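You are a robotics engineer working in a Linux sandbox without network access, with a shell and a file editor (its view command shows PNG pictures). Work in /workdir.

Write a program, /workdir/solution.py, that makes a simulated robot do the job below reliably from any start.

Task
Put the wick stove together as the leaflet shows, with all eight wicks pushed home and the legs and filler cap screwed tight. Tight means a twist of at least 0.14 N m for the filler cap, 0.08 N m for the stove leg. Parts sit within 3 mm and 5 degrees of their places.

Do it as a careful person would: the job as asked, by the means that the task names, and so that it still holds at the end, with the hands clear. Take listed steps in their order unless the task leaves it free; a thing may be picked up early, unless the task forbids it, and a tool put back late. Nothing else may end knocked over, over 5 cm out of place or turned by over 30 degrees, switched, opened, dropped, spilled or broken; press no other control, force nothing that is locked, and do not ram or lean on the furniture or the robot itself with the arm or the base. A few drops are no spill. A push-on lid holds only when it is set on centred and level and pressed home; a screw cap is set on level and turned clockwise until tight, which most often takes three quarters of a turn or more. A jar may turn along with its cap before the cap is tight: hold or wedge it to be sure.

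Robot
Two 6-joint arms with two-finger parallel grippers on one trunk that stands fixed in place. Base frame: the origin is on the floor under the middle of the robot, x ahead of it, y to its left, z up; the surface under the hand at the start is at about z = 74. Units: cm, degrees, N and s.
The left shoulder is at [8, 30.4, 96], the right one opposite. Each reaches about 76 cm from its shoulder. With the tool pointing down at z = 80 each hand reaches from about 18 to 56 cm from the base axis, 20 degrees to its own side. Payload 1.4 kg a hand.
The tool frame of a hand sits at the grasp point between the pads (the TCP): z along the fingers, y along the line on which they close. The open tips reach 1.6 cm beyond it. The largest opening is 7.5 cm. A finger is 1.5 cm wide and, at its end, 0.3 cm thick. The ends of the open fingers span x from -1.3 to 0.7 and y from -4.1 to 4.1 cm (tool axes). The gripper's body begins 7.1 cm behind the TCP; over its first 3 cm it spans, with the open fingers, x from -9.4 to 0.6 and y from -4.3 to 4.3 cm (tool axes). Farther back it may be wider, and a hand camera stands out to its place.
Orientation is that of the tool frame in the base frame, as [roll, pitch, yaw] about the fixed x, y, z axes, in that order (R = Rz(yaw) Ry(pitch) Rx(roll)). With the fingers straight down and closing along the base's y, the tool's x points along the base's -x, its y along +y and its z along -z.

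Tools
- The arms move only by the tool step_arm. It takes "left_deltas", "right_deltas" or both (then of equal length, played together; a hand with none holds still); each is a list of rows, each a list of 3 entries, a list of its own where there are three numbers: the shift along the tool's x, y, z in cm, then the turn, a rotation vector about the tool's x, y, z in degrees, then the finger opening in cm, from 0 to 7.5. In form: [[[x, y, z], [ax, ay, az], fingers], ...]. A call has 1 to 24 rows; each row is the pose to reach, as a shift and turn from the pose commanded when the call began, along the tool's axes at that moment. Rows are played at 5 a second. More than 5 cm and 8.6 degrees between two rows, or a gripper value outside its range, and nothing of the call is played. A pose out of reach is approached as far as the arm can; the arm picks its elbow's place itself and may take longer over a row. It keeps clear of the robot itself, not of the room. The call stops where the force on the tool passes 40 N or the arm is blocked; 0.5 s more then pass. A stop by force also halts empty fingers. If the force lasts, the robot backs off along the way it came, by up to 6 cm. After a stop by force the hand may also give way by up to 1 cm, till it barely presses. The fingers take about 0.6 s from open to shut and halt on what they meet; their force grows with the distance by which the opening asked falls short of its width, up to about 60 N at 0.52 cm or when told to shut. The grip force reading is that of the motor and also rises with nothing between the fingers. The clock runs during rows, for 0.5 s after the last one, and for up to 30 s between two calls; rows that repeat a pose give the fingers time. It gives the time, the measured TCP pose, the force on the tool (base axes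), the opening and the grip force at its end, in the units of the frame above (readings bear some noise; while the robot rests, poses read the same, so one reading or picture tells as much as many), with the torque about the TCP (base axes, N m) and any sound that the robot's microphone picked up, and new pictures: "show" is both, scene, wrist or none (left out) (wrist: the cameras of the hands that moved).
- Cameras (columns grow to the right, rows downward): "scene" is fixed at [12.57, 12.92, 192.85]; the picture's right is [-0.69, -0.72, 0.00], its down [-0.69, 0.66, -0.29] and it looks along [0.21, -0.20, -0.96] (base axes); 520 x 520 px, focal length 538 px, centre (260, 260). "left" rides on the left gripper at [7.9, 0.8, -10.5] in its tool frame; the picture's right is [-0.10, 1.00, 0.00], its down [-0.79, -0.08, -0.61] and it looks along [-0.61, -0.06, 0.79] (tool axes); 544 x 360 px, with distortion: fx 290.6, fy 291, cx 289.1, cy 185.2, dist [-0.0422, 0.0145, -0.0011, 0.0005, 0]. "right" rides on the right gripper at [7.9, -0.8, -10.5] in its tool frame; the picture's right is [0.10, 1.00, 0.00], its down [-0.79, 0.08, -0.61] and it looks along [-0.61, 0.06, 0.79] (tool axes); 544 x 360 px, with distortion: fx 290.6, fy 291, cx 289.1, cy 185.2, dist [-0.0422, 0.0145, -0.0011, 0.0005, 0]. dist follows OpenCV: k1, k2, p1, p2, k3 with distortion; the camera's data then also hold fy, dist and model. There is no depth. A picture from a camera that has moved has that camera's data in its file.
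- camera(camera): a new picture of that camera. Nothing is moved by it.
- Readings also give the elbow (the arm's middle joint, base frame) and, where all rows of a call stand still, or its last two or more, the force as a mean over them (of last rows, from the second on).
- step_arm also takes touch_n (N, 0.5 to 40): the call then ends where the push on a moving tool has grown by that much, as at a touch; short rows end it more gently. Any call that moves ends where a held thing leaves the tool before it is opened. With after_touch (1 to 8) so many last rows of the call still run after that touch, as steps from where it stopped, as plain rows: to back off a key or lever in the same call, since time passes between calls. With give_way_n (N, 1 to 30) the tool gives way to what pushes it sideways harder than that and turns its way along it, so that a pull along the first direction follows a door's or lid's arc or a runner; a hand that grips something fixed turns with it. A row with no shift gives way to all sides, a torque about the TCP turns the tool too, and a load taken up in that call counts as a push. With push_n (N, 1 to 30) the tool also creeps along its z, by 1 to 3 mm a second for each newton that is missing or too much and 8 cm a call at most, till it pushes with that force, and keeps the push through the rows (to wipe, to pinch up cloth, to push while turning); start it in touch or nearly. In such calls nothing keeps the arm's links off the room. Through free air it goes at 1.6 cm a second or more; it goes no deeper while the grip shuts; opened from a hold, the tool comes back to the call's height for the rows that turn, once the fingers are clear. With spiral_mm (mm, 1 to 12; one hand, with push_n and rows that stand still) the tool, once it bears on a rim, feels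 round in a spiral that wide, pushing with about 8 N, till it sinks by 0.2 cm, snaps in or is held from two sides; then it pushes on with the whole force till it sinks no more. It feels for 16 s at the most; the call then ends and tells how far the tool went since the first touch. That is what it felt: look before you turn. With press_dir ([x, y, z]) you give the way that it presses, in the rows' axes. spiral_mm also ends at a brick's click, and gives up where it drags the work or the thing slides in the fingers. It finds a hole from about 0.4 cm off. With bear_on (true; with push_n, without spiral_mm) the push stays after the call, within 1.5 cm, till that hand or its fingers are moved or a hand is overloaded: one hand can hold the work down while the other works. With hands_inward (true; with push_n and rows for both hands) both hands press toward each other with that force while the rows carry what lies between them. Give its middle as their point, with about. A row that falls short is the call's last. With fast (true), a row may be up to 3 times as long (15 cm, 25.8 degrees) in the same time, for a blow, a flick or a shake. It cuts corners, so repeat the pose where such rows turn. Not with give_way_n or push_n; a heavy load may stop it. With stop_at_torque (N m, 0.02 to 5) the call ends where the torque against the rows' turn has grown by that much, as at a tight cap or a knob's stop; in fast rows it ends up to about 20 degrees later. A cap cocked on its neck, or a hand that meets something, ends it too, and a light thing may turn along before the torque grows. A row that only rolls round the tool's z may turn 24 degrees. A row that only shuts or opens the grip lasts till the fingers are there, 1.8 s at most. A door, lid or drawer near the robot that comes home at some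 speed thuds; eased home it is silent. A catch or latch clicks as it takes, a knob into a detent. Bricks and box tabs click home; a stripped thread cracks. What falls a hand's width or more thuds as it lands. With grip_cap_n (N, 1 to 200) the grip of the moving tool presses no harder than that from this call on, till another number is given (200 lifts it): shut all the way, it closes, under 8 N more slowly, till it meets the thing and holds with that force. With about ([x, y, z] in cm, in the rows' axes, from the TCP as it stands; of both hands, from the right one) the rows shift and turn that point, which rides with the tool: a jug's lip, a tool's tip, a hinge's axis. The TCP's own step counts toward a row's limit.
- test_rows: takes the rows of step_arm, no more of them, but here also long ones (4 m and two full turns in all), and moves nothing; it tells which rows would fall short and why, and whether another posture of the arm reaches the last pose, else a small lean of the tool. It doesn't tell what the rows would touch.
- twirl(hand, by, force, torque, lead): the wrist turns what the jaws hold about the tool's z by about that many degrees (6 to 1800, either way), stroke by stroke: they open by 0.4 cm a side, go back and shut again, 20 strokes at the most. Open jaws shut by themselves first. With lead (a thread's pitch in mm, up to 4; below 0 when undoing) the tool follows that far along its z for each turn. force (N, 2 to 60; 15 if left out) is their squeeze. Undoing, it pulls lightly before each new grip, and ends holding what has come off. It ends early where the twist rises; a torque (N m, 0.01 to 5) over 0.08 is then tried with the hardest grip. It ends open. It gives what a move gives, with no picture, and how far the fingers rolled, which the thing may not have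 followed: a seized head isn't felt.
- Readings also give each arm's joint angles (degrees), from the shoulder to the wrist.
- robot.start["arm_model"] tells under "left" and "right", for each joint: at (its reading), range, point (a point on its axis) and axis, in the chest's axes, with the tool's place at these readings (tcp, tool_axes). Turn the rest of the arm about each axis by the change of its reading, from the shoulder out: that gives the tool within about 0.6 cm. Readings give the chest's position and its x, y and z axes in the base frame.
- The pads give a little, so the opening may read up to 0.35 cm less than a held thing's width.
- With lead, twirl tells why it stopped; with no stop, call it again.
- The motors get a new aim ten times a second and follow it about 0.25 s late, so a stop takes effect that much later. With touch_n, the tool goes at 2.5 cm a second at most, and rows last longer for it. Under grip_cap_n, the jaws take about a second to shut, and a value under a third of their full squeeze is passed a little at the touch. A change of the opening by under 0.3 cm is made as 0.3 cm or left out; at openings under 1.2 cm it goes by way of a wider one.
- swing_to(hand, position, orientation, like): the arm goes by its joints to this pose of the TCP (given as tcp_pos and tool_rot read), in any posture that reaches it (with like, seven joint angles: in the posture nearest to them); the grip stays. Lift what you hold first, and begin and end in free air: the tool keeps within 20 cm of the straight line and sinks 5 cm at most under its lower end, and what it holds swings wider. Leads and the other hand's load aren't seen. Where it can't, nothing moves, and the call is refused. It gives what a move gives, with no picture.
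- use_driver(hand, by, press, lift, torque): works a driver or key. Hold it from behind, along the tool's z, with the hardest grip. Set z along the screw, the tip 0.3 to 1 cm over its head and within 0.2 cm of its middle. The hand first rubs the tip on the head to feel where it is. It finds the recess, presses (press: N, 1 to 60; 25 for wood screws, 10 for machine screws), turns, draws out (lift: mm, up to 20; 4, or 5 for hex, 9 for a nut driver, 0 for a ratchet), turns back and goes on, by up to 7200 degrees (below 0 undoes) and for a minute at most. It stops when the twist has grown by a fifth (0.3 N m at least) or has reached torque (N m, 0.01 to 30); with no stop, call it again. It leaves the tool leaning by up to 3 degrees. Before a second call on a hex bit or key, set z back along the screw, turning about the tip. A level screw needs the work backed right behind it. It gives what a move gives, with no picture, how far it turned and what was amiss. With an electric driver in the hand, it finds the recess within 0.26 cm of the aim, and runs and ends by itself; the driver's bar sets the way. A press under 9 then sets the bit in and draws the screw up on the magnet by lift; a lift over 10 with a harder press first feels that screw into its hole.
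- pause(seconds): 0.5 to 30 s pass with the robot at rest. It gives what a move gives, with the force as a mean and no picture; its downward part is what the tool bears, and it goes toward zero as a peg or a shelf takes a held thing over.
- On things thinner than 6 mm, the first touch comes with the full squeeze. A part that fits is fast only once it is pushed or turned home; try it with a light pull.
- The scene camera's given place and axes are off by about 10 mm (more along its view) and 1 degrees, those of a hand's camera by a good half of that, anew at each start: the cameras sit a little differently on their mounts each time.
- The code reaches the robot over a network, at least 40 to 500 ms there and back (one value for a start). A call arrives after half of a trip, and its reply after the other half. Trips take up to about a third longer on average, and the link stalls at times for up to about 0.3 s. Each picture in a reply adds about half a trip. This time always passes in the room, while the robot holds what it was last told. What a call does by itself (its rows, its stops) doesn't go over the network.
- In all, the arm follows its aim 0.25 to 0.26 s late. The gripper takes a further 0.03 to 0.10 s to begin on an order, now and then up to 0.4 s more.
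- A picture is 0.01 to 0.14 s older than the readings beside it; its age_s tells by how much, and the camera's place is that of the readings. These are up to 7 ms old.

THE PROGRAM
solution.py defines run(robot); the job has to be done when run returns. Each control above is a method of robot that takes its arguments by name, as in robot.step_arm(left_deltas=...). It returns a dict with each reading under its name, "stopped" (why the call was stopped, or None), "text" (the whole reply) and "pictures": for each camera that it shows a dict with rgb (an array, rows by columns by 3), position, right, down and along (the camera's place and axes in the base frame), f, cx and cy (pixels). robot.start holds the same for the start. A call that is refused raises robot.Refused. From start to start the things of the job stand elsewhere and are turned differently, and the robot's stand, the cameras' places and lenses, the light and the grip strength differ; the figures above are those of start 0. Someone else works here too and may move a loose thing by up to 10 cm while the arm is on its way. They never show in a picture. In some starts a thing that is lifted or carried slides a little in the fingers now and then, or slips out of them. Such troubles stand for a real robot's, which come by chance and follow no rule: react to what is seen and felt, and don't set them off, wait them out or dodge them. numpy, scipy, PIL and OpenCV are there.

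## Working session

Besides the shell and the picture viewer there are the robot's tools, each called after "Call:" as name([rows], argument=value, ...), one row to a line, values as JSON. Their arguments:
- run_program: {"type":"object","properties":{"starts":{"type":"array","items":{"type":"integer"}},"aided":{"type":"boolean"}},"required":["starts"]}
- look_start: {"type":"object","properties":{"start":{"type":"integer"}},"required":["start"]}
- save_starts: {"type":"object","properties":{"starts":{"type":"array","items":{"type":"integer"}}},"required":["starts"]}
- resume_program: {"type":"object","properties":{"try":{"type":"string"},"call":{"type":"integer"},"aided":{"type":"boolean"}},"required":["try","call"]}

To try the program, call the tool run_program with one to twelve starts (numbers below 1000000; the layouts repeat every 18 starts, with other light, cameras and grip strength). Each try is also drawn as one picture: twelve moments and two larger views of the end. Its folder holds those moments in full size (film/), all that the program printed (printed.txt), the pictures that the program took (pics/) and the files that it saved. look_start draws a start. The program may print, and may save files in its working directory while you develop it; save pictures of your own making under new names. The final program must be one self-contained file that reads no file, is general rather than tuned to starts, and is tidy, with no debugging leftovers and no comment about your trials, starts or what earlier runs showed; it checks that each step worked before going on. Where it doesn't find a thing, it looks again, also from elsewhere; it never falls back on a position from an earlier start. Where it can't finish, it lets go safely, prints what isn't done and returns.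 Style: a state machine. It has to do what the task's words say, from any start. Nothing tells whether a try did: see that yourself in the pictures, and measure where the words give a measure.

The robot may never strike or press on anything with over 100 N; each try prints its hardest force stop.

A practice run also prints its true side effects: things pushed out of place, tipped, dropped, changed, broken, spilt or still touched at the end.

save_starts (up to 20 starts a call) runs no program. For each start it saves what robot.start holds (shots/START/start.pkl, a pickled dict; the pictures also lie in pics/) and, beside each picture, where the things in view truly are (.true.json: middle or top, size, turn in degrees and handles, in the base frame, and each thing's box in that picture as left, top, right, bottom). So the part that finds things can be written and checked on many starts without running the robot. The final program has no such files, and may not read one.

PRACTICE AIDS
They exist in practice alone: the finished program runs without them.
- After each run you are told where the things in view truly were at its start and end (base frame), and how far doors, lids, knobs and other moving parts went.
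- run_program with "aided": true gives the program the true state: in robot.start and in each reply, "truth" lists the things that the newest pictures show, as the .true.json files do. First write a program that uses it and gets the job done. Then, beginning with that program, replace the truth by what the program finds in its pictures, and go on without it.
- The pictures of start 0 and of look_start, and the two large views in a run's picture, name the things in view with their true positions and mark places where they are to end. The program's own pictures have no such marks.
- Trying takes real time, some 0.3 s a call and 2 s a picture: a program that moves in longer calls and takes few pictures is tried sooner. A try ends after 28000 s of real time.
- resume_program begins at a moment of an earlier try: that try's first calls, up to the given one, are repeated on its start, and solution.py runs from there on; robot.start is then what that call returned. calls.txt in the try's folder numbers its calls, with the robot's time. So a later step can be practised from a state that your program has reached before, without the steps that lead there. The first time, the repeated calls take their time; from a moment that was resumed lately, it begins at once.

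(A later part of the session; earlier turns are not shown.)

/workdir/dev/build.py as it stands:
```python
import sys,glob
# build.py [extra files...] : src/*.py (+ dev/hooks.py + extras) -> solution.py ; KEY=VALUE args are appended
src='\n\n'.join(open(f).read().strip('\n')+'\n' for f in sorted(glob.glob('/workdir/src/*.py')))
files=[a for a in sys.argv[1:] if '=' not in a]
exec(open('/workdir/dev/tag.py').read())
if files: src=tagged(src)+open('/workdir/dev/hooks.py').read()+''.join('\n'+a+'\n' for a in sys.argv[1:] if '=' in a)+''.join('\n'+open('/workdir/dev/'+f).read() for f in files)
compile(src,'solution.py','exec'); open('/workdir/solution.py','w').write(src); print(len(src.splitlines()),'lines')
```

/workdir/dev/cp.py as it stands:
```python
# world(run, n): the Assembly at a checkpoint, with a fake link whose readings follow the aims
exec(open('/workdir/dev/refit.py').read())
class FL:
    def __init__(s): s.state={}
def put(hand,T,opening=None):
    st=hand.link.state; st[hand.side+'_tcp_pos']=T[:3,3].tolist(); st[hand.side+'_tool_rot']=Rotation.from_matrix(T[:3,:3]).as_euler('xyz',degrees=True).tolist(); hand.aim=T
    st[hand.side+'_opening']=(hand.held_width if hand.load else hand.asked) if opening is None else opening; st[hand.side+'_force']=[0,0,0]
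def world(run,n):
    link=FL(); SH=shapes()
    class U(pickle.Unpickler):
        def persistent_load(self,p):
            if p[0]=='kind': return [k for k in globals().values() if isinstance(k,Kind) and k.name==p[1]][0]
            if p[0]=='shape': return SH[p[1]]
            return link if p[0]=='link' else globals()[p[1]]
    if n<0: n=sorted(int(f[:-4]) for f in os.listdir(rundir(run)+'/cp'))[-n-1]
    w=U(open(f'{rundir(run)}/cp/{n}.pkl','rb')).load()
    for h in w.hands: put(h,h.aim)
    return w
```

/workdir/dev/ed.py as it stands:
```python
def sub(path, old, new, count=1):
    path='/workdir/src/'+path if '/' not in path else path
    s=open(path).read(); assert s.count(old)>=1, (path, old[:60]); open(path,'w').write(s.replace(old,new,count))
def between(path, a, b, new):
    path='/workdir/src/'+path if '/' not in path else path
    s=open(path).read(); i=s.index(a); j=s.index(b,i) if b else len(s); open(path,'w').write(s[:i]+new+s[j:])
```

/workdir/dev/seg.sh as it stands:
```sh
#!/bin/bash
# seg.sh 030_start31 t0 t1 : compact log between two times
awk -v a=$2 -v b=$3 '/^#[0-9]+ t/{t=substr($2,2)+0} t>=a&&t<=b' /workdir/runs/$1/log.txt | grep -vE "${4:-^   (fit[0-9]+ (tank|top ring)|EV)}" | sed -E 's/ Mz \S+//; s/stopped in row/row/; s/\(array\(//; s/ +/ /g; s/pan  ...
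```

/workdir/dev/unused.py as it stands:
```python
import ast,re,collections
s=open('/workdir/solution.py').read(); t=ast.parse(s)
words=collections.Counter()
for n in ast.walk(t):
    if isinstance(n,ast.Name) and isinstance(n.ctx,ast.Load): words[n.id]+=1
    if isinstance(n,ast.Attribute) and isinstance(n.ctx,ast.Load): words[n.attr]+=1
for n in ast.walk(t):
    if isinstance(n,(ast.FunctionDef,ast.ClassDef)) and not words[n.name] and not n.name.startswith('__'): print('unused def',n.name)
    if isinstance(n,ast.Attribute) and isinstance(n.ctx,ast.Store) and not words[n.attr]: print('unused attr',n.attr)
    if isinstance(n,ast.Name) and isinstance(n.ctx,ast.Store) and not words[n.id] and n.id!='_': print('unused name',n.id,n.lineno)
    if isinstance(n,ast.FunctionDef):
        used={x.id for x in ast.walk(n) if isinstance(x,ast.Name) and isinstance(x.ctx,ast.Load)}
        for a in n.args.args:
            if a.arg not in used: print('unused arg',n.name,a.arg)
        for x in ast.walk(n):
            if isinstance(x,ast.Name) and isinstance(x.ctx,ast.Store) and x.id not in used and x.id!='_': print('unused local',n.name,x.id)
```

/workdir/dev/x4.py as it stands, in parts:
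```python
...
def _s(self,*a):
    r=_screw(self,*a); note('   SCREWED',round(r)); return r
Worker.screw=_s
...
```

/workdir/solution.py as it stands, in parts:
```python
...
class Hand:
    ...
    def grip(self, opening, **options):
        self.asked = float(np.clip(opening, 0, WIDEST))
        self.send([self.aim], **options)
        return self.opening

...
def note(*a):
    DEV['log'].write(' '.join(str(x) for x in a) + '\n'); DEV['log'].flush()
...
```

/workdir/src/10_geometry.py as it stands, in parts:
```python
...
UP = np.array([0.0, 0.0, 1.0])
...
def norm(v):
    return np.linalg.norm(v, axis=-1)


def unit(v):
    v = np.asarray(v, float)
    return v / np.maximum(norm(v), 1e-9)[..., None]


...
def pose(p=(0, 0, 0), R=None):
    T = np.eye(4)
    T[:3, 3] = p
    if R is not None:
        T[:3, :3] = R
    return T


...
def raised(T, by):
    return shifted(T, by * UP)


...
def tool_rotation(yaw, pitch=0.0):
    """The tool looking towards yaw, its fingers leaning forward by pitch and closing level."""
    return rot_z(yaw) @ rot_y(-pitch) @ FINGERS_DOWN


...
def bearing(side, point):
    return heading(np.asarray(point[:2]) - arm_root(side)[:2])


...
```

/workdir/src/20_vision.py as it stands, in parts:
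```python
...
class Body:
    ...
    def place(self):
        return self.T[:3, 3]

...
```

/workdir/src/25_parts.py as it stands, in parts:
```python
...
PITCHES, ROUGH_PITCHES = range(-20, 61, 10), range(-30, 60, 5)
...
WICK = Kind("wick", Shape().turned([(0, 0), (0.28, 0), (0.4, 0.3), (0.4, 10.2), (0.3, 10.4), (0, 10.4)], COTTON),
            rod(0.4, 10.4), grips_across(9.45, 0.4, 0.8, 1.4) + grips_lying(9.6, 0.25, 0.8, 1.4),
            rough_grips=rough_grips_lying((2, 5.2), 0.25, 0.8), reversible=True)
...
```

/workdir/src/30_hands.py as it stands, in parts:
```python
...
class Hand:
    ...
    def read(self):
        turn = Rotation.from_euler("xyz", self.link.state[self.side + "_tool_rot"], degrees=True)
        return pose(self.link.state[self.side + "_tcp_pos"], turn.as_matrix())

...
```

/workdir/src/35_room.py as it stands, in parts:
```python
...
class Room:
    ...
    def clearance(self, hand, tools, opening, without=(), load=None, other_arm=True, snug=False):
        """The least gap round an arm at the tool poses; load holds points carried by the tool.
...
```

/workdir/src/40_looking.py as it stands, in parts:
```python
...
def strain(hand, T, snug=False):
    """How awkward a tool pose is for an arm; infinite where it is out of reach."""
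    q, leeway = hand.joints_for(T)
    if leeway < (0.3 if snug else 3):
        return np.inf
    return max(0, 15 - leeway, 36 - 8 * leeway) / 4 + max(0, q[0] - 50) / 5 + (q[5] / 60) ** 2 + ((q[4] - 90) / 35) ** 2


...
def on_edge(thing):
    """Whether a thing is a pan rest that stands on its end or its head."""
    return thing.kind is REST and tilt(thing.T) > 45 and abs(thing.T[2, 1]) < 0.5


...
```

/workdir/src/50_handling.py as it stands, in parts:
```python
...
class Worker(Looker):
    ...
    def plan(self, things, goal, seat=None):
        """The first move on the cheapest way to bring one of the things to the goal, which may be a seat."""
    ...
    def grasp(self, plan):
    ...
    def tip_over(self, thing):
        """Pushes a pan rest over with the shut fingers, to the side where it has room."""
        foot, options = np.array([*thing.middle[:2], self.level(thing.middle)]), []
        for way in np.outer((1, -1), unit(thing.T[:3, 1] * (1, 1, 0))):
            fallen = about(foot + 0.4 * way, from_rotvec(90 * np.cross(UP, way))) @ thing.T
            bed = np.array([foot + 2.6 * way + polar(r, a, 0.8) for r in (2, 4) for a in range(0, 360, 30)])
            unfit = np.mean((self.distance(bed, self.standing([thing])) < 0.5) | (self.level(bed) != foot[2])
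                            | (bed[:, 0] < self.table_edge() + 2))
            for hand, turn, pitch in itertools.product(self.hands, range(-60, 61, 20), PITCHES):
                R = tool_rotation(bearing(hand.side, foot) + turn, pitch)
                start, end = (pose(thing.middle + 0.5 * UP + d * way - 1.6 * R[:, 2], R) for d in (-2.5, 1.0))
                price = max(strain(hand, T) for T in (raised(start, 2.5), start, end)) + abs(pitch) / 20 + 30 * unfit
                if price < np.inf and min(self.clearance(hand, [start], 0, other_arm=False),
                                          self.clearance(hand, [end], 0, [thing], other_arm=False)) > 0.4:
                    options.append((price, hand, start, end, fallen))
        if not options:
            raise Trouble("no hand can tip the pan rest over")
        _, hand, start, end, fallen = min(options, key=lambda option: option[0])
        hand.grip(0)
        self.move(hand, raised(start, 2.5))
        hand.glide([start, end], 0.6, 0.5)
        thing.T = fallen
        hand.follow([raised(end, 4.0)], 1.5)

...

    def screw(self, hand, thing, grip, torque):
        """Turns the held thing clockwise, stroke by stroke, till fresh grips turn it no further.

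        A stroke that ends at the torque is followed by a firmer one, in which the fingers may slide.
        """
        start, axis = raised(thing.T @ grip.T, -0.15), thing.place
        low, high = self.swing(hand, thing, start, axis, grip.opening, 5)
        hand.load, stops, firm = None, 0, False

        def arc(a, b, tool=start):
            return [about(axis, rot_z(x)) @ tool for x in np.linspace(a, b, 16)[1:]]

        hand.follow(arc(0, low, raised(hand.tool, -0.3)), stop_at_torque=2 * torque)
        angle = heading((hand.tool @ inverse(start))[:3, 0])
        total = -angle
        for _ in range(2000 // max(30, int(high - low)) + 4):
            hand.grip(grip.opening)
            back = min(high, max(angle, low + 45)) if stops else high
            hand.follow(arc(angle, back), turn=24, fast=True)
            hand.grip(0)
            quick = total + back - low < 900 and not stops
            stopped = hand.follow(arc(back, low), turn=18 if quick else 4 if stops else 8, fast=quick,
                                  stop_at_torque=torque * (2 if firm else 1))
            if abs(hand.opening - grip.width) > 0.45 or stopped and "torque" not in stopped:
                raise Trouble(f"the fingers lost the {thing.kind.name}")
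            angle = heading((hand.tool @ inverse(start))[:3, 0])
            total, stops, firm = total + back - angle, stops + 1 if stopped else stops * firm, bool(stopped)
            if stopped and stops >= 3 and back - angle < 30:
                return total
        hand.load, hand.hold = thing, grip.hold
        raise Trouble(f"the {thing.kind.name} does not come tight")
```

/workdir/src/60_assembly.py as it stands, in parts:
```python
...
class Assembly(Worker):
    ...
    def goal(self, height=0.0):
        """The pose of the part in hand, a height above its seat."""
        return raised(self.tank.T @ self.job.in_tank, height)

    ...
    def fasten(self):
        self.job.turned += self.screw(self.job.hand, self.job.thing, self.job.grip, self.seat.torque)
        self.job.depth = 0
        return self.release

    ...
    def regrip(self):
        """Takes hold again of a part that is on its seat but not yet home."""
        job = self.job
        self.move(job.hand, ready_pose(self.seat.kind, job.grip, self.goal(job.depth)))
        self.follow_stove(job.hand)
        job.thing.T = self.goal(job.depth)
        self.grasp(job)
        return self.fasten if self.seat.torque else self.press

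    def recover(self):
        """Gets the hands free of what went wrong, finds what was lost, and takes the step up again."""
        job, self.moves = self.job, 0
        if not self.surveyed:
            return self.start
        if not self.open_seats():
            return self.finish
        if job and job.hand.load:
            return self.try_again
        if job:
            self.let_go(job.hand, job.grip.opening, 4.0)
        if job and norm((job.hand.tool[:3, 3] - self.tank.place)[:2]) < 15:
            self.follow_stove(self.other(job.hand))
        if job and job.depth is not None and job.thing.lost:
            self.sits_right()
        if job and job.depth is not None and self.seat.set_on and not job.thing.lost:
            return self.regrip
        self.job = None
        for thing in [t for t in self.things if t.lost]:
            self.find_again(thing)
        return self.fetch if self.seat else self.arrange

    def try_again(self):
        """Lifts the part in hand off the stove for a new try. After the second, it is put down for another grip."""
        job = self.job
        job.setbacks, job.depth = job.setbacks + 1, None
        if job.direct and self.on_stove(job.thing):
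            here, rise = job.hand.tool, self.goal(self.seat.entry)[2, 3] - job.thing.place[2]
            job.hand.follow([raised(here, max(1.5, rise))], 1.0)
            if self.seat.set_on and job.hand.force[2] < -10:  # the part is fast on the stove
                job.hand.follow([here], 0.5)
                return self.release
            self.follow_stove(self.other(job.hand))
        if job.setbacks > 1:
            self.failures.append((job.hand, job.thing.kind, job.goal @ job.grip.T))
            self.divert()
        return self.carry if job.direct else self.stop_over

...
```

```bash
cd /workdir && grep -n -B22 -A4 "TROUBLE the top ring slipped" runs/042_start209/log.txt | grep -v EV | cut -c1-150; grep -E "TIP|BEARS|STAND|STOOD" runs/042_start201/log.txt runs/042_start212/log.txt | cut -c14-170 | head -24
```

```text
421-#279 t476 l 12x 0.2cm 45d fast=False stop_a=0.3 > 43.59,15.53,91.96 F -4,1,0 Mz -0.03 o 1.45 STOP stopped in row 4 (left hand): the torque grew by
422-   SCREWED 1120
423--- release leg 
424-#280 t477 l 1x 0.0cm 0d > 43.60,15.55,91.96 F -4,1,-0 Mz -0.03 o 1.45  
425-#281 t478 l 1x 0.0cm 0d > 43.58,15.49,91.96 F -1,0,-1 Mz -0.02 o 2.77  
426-#282 t479 l 4x 4.5cm 0d > 43.65,15.39,96.26 F -7,3,-4 Mz 0.0 o 2.77  
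427--- inspect leg 
428-   fit124 leg [283] a=0.84 n=745 d=-0.08,0.09,0.06 r=0.5,-0.3,1.0
429-   TRUE 
430-== checkpoint 283 3 done real 590s cpu 106s
431--- fetch top ring 
432-   PLAN top ring [61.24 33.72 76.28] 1s left 20 4.37 3.0 
433--- pick_up top ring 
434-#284 t484 l 11x 24.4cm 12d > 52.44,31.23,80.46 F -1,1,2 Mz -0.01 o 5.78  
435-   fit125 top ring [285] a=0.67 n=149 d=-0.13,0.06,0.12 r=-0.4,0.0,0.2
436-#286 t486 l 5x 3.0cm 0d > 52.28,31.29,77.34 F -4,-1,1 Mz 0.07 o 5.78  
437-#287 t488 l 6x 0.0cm 0d > 52.39,31.26,77.17 F -2,-0,0 Mz -0.01 o 5.78  
438-#288 t489 l 1x 0.0cm 0d > 52.35,31.41,77.15 F 6,1,0 Mz -0.03 o 4.36  
439-#289 t491 l 3x 2.9cm 1d > 51.75,31.16,79.73 F 2,1,-4 Mz -0.04 o 4.36  
440--- carry top ring 
441-#290 t495 r 18x 53.2cm 94d > 23.16,-52.35,103.18 F 2,-2,2 Mz -0.01 o 7.49  
442-#291 t499 l 19x 32.9cm 9d > 43.64,5.85,98.64 F -2,1,-0 Mz 0.0 o 0.0 STOP stopped in row 17 (left hand): the held thing left the tool; the commande
443:!! TROUBLE the top ring slipped out of the fingers
444--- recover top ring (array([ -2.66,   6.23, -11.72]), 36)
445-#292 t500 l 1x 0.0cm 0d > 43.65,5.86,98.64 F -0,0,-0 Mz -0.04 o 0.0  
446-#293 t502 l 1x 0.0cm 0d > 43.63,5.84,98.65 F -0,-1,0 Mz 0.01 o 5.81  
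447-#294 t503 l 3x 4.0cm 0d > 43.55,5.87,102.15 F 9,-5,4 Mz 0.04 o 5.81  
t201/log.txt:   STAND (np.float64(7.796337301774611), array([ 47.2 , -17.43,  76.59]))
t201/log.txt:!! TROUBLE STOOD
t201/log.txt:   BEARS True [ 45.94 -18.15  76.75] 75 [([46.7, -17.6, 76.8], 73), ([35.9, -6.9, 74.4], 90)]
t201/log.txt:   BEARS True [ 46.08 -18.04  76.62] 73 [([46.7, -17.6, 76.8], 73), ([35.9, -6.9, 74.4], 90)]
t201/log.txt:   TIP [ 46.08 -18.04  76.62] 73
t201/log.txt:   TIPPED [ 45.47 -16.11  75.4 ]
t201/log.txt:   BEARS True [ 45.38 -16.36  75.3 ] 90 [([46.0, -15.8, 75.4], 90), ([35.9, -6.9, 74.4], 90)]
t201/log.txt:   STAND None
t201/log.txt:   BEARS True [ 45.26 -16.23  75.29] 90 [([46.0, -15.8, 75.4], 90)]
t201/log.txt:   BEARS True [ 45.34 -16.33  75.32] 90 [([46.0, -15.8, 75.4], 90)]
t201/log.txt:   BEARS True [ 45.28 -16.2   75.3 ] 89 [([46.0, -15.8, 75.4], 90)]
t201/log.txt:   BEARS True [ 45.28 -16.17  75.25] 89 [([46.0, -15.8, 75.4], 90)]
t201/log.txt:   BEARS True [ 45.27 -16.21  75.3 ] 89 [([46.0, -15.8, 75.4], 90)]
t201/log.txt:   BEARS True [ 45.25 -16.34  75.32] 89 [([46.0, -15.8, 75.4], 90)]
t201/log.txt:   BEARS True [ 45.36 -16.31  75.29] 89 [([46.0, -15.8, 75.4], 90)]
t201/log.txt:   BEARS True [ 45.46 -16.24  75.2 ] 89 [([46.0, -15.8, 75.4], 90)]
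t201/log.txt:   BEARS True [ 45.33 -16.09  75.15] 89 [([46.0, -15.8, 75.4], 90)]
t201/log.txt:   BEARS True [ 45.27 -16.17  75.3 ] 89 [([46.0, -15.8, 75.4], 90)]
t201/log.txt:   BEARS True [ 45.27 -16.23  75.32] 89 [([46.0, -15.8, 75.4], 90)]
t201/log.txt:   BEARS True [ 45.24 -16.22  75.32] 89 [([46.0, -15.8, 75.4], 90)]
t212/log.txt:   STAND (np.float64(13.34023277766134), array([55.09, -7.04, 76.59]))
t212/log.txt:!! TROUBLE STOOD
t212/log.txt:   BEARS True [56.73 -5.91 76.65] 74 [([56.3, -5.0, 76.8], 73)]
t212/log.txt:   BEARS True [56.83 -5.83 76.55] 74 [([56.3, -5.0, 76.8], 73)]
```

```bash
cd /workdir && W=120 dev/seg.sh 042_start211 364 402 '^   (EV|fit)|^THING' | head -30; W=150 dev/seg.sh 042_start212 520 700 '^   (EV|fit)|^THING|^#' | head -30; cat > /tmp/t7.py <<'E'
exec(open('/workdir/dev/cp.py').read())
w=world('42_212',-3); th=[t for t in w.things if on_edge(t)][0]; print(th.middle,th.T[:3,1],[(t.kind.name,t.place.round()) for t in w.things if norm(t.middle-th.middle)<20 and t.kind is not WICK])
hand=w.hands[1]; foot=th.middle
for way in np.outer((1,-1),unit(th.T[:3,1]*(1,1,0))):
  for turn,pitch in itertools.product(range(-60,61,20),PITCHES):
    R = tool_rotation(bearing(hand.side, foot) + turn, pitch)
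    start, end = (pose(th.middle + 0.5 * UP + d * way - 1.6 * R[:, 2], R) for d in (-2.5, 1.0))
    p=max(strain(hand, T) for T in (raised(start, 2.5), start, end))
    if p<np.inf: print(way.round(1),turn,pitch,round(p,1),round(w.clearance(hand,[start],0,other_arm=False),2),round(w.clearance(hand,[start],0,[th],other_arm=False),2),round(w.clearance(hand,[end],0,[th],other_arm=False),2))
E
python3 /tmp/t7.py
```

```text
#184 t364 r 5x 9.6cm 20d > 42.17,-4.53,97.56 F 1,0,2 o 7.49 
 INSPECT [1.07 0.01 0.49]
!! TROUBLE the leg does not sit right
-- recover leg 
#187 t369 l 1x 0.2cm 0d > 54.51,11.90,98.49 F -11,5,-4 o 2.75 
#188 t370 l 1x 0.0cm 0d > 54.50,11.89,98.54 F -6,2,-3 o 2.75 
#189 t371 l 3x 4.1cm 0d > 54.84,11.80,100.73 F -2,1,0 o 2.75 
-- fetch leg 
 PLAN leg [54.54 14.17 79.63] 3s left 30 1.55 5.4 
-- pick_up leg 
#191 t377 l 4x 4.9cm 13d > 55.11,11.79,95.64 F 6,-2,1 o 2.75 
#192 t379 l 7x 2.1cm 1d > 55.31,11.89,97.69 F -6,2,-3 o 2.75 
#194 t381 l 2x 1.0cm 0d > 54.58,12.43,97.18 F 6,-2,1 o 2.75 
#196 t383 l 6x 4.3cm 0d > 54.94,12.48,93.16 F -1,-1,2 o 2.75 
#197 t385 l 6x 0.0cm 0d > 54.88,12.47,92.96 F 4,-2,0 o 2.75 
#198 t387 l 1x 0.0cm 0d > 54.91,12.44,92.95 F 5,-2,1 o 1.47 
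#199 t388 l 5x 5.9cm 0d > 53.42,13.12,97.51 F 2,-0,-11 o 1.47 
#200 t391 l 7x 2.1cm 5d > 54.67,12.84,98.62 F 5,-2,-9 o 1.47 
-- carry leg 
#201 t392 l 3x 2.6cm 1d > 56.11,11.85,97.50 F 7,-2,-2 o 1.47 
#202 t394 l 7x 2.0cm 4d > 55.91,11.79,97.44 F 3,1,-3 o 1.47 
#203 t395 l 2x 3.9cm 9d > 56.24,11.85,97.63 F -12,5,-15 o 1.47 
!! TROUBLE the left arm was held up
-- recover leg 
-- try_again leg 
-- carry leg 
#204 t397 l 3x 2.2cm 5d > 56.03,11.74,97.54 F -3,0,-7 o 1.47 
#205 t399 l 7x 2.0cm 4d > 55.77,11.76,97.44 F 5,-1,-1 o 1.47 
#206 t400 l 2x 3.8cm 9d > 56.03,11.67,97.72 F 1,0,-7 o 1.47 
!! TROUBLE the left arm was held up
-- insert top ring 
 PECK
 OFF [0.5 1.32 2.7 ]
 OFF [ 0.12 -0.14 0.67]
 OFF [0.15 0.12 1.1 ]
-- release top ring [ 0. , 0. , -0.02]), 1)
-- inspect top ring 
 INSPECT [ 0.11 -0.01 0.34]
 TRUE [ 0. , 0. , -0.12]), 0)
== checkpoint 326 4 done real 689s cpu 131s
 STAND (np.float64(13.34023277766134), array([55.09, -7.04, 76.59]))
-- pick_up rest 
 MADE 0.92 [ 41.78 -23.29 76.38] 0
 MADE 0.91 [ 41.75 -23.19 76.28] 0
-- stop_over rest 
!! TROUBLE STOOD
-- recover rest [ 5.63, -27.83, -17.47]), 73)
 CANDIDATE [55.95 -5.2 76.51] 0
 MADE 0.79 [56.52 -5.72 76.93] 74
 MADE 0.9 [56.73 -5.91 76.65] 74
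 BEARS True [56.73 -5.91 76.65] 74 [([56.3, -5.0, 76.8], 73)]
-- fetch rest 
-- lay_flat rest 
 CANDIDATE [56.73 -5.91 76.65] 74
 MADE 0.75 [56.49 -5.56 76.59] 78
 MADE 0.89 [56.83 -5.83 76.55] 74
 BEARS True [56.83 -5.83 76.55] 74 [([56.3, -5.0, 76.8], 73)]
 TIP [56.83 -5.83 76.55] 74
!! TROUBLE no hand can tip the rest over
-- recover rest [ 5.63, -27.83, -17.47]), 73)Traceback (most recent call last):
  File "/tmp/t7.py", line 2, in <module>
    w=world('42_212',-3); th=[t for t in w.things if on_edge(t)][0]; print(th.middle,th.T[:3,1],[(t.kind.name,t.place.round()) for t in w.things if norm(t.middle-th.middle)<20 and t.kind is not WICK])
                             ~~~~~~~~~~~~~~~~~~~~~~~~~~~~~~~~~~~^^^
IndexError: list index out of range
```

```bash
cd /workdir && ls runs/042_start212/cp; sed -i "s/w=world('42_212',-3); th=\[t for t in w.things if on_edge(t)\]\[0\]/w=world('42_212',-1); th=[t for t in w.things if on_edge(t)][0]/" /tmp/t7.py; python3 /tmp/t7.py; sed -n 1,81p src/35_room.py | grep -n -A22 "def standing"
```

```text
168.pkl
233.pkl
300.pkl
326.pkl
372.pkl
378.pkl
382.pkl
386.pkl
390.pkl
394.pkl
398.pkl
402.pkl
406.pkl
410.pkl
414.pkl
418.pkl
56.pkl
67:    def standing(self, without=()):
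68-        held = [h.load for h in self.hands]
69-        return [t for t in self.things if t not in held and t not in without]
70-
71-    @staticmethod
72-    def distance(points, things, limit=5.0):
73-        """From each of the points to the nearest of the things or the table, up to a limit."""
74-        least = np.minimum(points[:, 2] - TABLE, limit)
75-        for thing in things:
76-            near = np.flatnonzero(norm(points - thing.place) < thing.kind.solid.extent + limit)
77-            if len(near):
78-                distances = thing.kind.solid.distance(apply(inverse(thing.T), points[near]))
79-                least[near] = np.minimum(least[near], distances)
80-        return least
81-Traceback (most recent call last):
  File "/tmp/t7.py", line 2, in <module>
    w=world('42_212',-1); th=[t for t in w.things if on_edge(t)][0]; print(th.middle,th.T[:3,1],[(t.kind.name,t.place.round()) for t in w.things if norm(t.middle-th.middle)<20 and t.kind is not WICK])
                             ~~~~~~~~~~~~~~~~~~~~~~~~~~~~~~~~~~~^^^
IndexError: list index out of range
```

```bash
cd /workdir && sed -i "s/world('42_212',-1)/world('42_212',378)/" /tmp/t7.py; python3 /tmp/t7.py
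```

```text
[56.58 -5.76 76.66] [-0.41  0.91  0.02] [('board of the wicks', array([ 45., -17.,  74.])), ('casing', array([ 52., -25.,  75.])), ('wide sleeve', array([45., -5., 75.])), ('flame spreader', array([ 40., -15.,  75.])), ('pan rest', array([ 63., -18.,  74.])), ('pan rest', array([58., -5., 76.]))]
[-0.4  0.9  0. ] -60 30 4.1 -2.21 -2.21 -0.94
[-0.4  0.9  0. ] -60 40 2.3 -2.68 -2.68 -2.3
[-0.4  0.9  0. ] -60 50 2.8 -2.34 -2.34 -3.51
[-0.4  0.9  0. ] -60 60 3.6 -2.44 -2.44 -4.56
[-0.4  0.9  0. ] -40 30 0.8 0.19 0.19 -2.56
[-0.4  0.9  0. ] -40 40 1.1 -0.61 -0.61 -2.52
[-0.4  0.9  0. ] -40 50 1.4 -1.1 -1.1 -2.36
[-0.4  0.9  0. ] -40 60 1.7 -2.06 -2.06 -2.32
[-0.4  0.9  0. ] -20 20 2.8 -1.08 -1.08 -0.42
[-0.4  0.9  0. ] -20 30 0.2 -2.55 -2.55 -2.05
[-0.4  0.9  0. ] -20 40 0.3 -2.06 -2.06 -2.51
[-0.4  0.9  0. ] -20 50 0.4 -1.73 -1.73 -2.43
[-0.4  0.9  0. ] -20 60 0.5 -2.2 -2.2 -2.36
[-0.4  0.9  0. ] 0 20 2.5 1.39 1.63 -0.92
[-0.4  0.9  0. ] 0 30 0.0 0.74 0.74 -1.01
[-0.4  0.9  0. ] 0 40 0.0 -0.3 -0.3 -2.17
[-0.4  0.9  0. ] 0 50 0.0 -1.03 -1.03 -2.24
[-0.4  0.9  0. ] 0 60 0.0 -1.69 -1.69 -2.06
[-0.4  0.9  0. ] 20 30 0.3 -0.95 -0.95 -1.08
[-0.4  0.9  0. ] 20 40 0.4 -1.13 -1.13 -1.93
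[-0.4  0.9  0. ] 20 50 0.5 -1.17 -1.17 -2.3
[-0.4  0.9  0. ] 20 60 0.6 -1.35 -1.35 -2.37
[-0.4  0.9  0. ] 40 30 1.0 -1.57 -1.57 -1.24
[-0.4  0.9  0. ] 40 40 1.2 -1.31 -1.31 -2.03
[-0.4  0.9  0. ] 40 50 1.6 -1.37 -1.37 -2.44
[-0.4  0.9  0. ] 40 60 2.0 -2.86 -2.86 -2.5
[-0.4  0.9  0. ] 60 40 3.8 -2.47 -2.47 -2.68
[-0.4  0.9  0. ] 60 50 3.0 -2.28 -2.28 -2.59
[-0.4  0.9  0. ] 60 60 3.9 -2.56 -2.56 -2.65
[ 0.4 -0.9 -0. ] -60 40 3.4 -1.99 -1.99 -1.26
[ 0.4 -0.9 -0. ] -60 50 3.0 -4.09 -4.09 -2.22
[ 0.4 -0.9 -0. ] -60 60 3.7 -4.76 -4.76 -4.08
[ 0.4 -0.9 -0. ] -40 30 0.9 -1.99 -1.99 -0.86
[ 0.4 -0.9 -0. ] -40 40 1.1 -2.32 -2.32 -1.68
[ 0.4 -0.9 -0. ] -40 50 1.5 -1.91 -1.91 -2.17
[ 0.4 -0.9 -0. ] -40 60 1.8 -2.3 -2.3 -2.27
[ 0.4 -0.9 -0. ] -20 20 3.1 -0.06 -0.06 -1.08
[ 0.4 -0.9 -0. ] -20 30 0.3 -1.93 -1.93 -2.35
[ 0.4 -0.9 -0. ] -20 40 0.3 -2.5 -2.5 -2.63
[ 0.4 -0.9 -0. ] -20 50 0.4 -2.36 -2.36 -2.33
[ 0.4 -0.9 -0. ] -20 60 0.5 -2.24 -2.24 -2.27
[ 0.4 -0.9 -0. ] 0 20 2.6 -1.06 -1.06 0.35
[ 0.4 -0.9 -0. ] 0 30 0.0 -2.02 -2.02 -0.08
[ 0.4 -0.9 -0. ] 0 40 0.0 -2.31 -2.31 -1.3
[ 0.4 -0.9 -0. ] 0 50 0.0 -1.93 -1.93 -2.2
[ 0.4 -0.9 -0. ] 0 60 0.0 -2.28 -2.28 -2.03
[ 0.4 -0.9 -0. ] 20 20 3.0 -0.19 -0.19 0.96
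[ 0.4 -0.9 -0. ] 20 30 0.2 -1.55 -1.55 0.1
[ 0.4 -0.9 -0. ] 20 40 0.3 -1.98 -1.98 -0.38
[ 0.4 -0.9 -0. ] 20 50 0.4 -1.72 -1.72 -0.51
[ 0.4 -0.9 -0. ] 20 60 0.6 -1.86 -1.86 -1.35
[ 0.4 -0.9 -0. ] 40 30 0.8 -1.17 -1.17 -2.36
[ 0.4 -0.9 -0. ] 40 40 1.1 -1.44 -1.44 -2.32
[ 0.4 -0.9 -0. ] 40 50 1.5 -1.26 -1.26 -1.97
[ 0.4 -0.9 -0. ] 40 60 1.9 -1.35 -1.35 -2.15
[ 0.4 -0.9 -0. ] 60 30 4.5 -0.64 -0.64 -2.39
[ 0.4 -0.9 -0. ] 60 40 2.8 -1.62 -1.62 -2.55
[ 0.4 -0.9 -0. ] 60 50 2.9 -2.15 -2.15 -2.23
[ 0.4 -0.9 -0. ] 60 60 3.7 -2.22 -2.22 -2.19
```

```bash
cd /workdir && cat > /tmp/e.py <<'E'
exec(open('/workdir/dev/ed.py').read())
sub('50_handling.py','''    def screw(self, hand, thing, grip, torque):''','''    def screw(self, plan, torque):''')
sub('50_handling.py','''        start, axis = raised(thing.T @ grip.T, -0.15), thing.place
''','''        hand, thing, grip = plan.hand, plan.thing, plan.grip
        start, axis = raised(thing.T @ grip.T, -0.15), thing.place
''')
sub('50_handling.py','''        total = -angle
''','''        plan.turned -= angle
''')
sub('50_handling.py','''quick = total + back''','''quick = plan.turned + back''')
sub('50_handling.py','''            total, stops, firm = total + back - angle, stops + 1 if stopped else stops * firm, bool(stopped)
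            if stopped and stops >= 3 and back - angle < 30:
                return total
''','''            plan.turned += back - angle
            stops, firm = stops + 1 if stopped else stops * firm, bool(stopped)
            if stopped and stops >= 3 and back - angle < 30:
                return
''')
sub('60_assembly.py','''        self.job.turned += self.screw(self.job.hand, self.job.thing, self.job.grip, self.seat.torque)
''','''        self.screw(self.job, self.seat.torque)
''')
sub('60_assembly.py','''        job.thing.T = self.goal(job.depth)
        self.grasp(job)''','''        job.thing.T, job.hand.asked = self.goal(job.depth), job.grip.opening
        self.grasp(job)''')
sub('60_assembly.py','''        if job and job.depth is not None and job.thing.lost:
''','''        if job and job.turned > 360:  # the thread has taken, so the part is still on its seat
            job.depth, job.thing.lost = 0.1, False
        if job and job.depth is not None and job.thing.lost:
''')
sub('60_assembly.py','''        job.setbacks, job.depth = job.setbacks + 1, None
''','''        job.setbacks, job.depth, job.turned = job.setbacks + 1, None, 0
''')
sub('50_handling.py','''range(-60, 61, 20), PITCHES):''','''range(-60, 61, 10), PITCHES):''')
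sub('50_handling.py','''other_arm=False)) > 0.4:''','''other_arm=False)) > 0.2:''')
sub('/workdir/dev/x4.py',"note('   SCREWED',round(r))","note('   SCREWED',round(a[0].turned))")
E
python3 /tmp/e.py; python3 dev/build.py; python3 dev/unused.py; awk 'length>120' solution.py; python3 -m pyflakes solution.py 2>&1 | head -3; grep -n "total" src/50_handling.py; grep -n -A34 "def screw" solution.py | tail -26; python3 -c "
import solution as s; print(s.run)"; grep -n -iE "truth|debug|pickle|note\(" solution.py; rm -rf bak/src_run043; cp -r src bak/src_run043
```

```text
2692 lines
python3.13: No module named pyflakes
2393-
2394-        def arc(a, b, tool=start):
2395-            return [about(axis, rot_z(x)) @ tool for x in np.linspace(a, b, 16)[1:]]
2396-
2397-        hand.follow(arc(0, low, raised(hand.tool, -0.3)), stop_at_torque=2 * torque)
2398-        angle = heading((hand.tool @ inverse(start))[:3, 0])
2399-        plan.turned -= angle
2400-        for _ in range(2000 // max(30, int(high - low)) + 4):
2401-            hand.grip(grip.opening)
2402-            back = min(high, max(angle, low + 45)) if stops else high
2403-            hand.follow(arc(angle, back), turn=24, fast=True)
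2404-            hand.grip(0)
2405-            quick = plan.turned + back - low < 900 and not stops
2406-            stopped = hand.follow(arc(back, low), turn=18 if quick else 4 if stops else 8, fast=quick,
2407-                                  stop_at_torque=torque * (2 if firm else 1))
2408-            if abs(hand.opening - grip.width) > 0.45 or stopped and "torque" not in stopped:
2409-                raise Trouble(f"the fingers lost the {thing.kind.name}")
2410-            angle = heading((hand.tool @ inverse(start))[:3, 0])
2411-            plan.turned += back - angle
2412-            stops, firm = stops + 1 if stopped else stops * firm, bool(stopped)
2413-            if stopped and stops >= 3 and back - angle < 30:
2414-                return
2415-        hand.load, hand.hold = thing, grip.hold
2416-        raise Trouble(f"the {thing.kind.name} does not come tight")
2417-
2418-
<function run at 0x7f775b81dee0>
```

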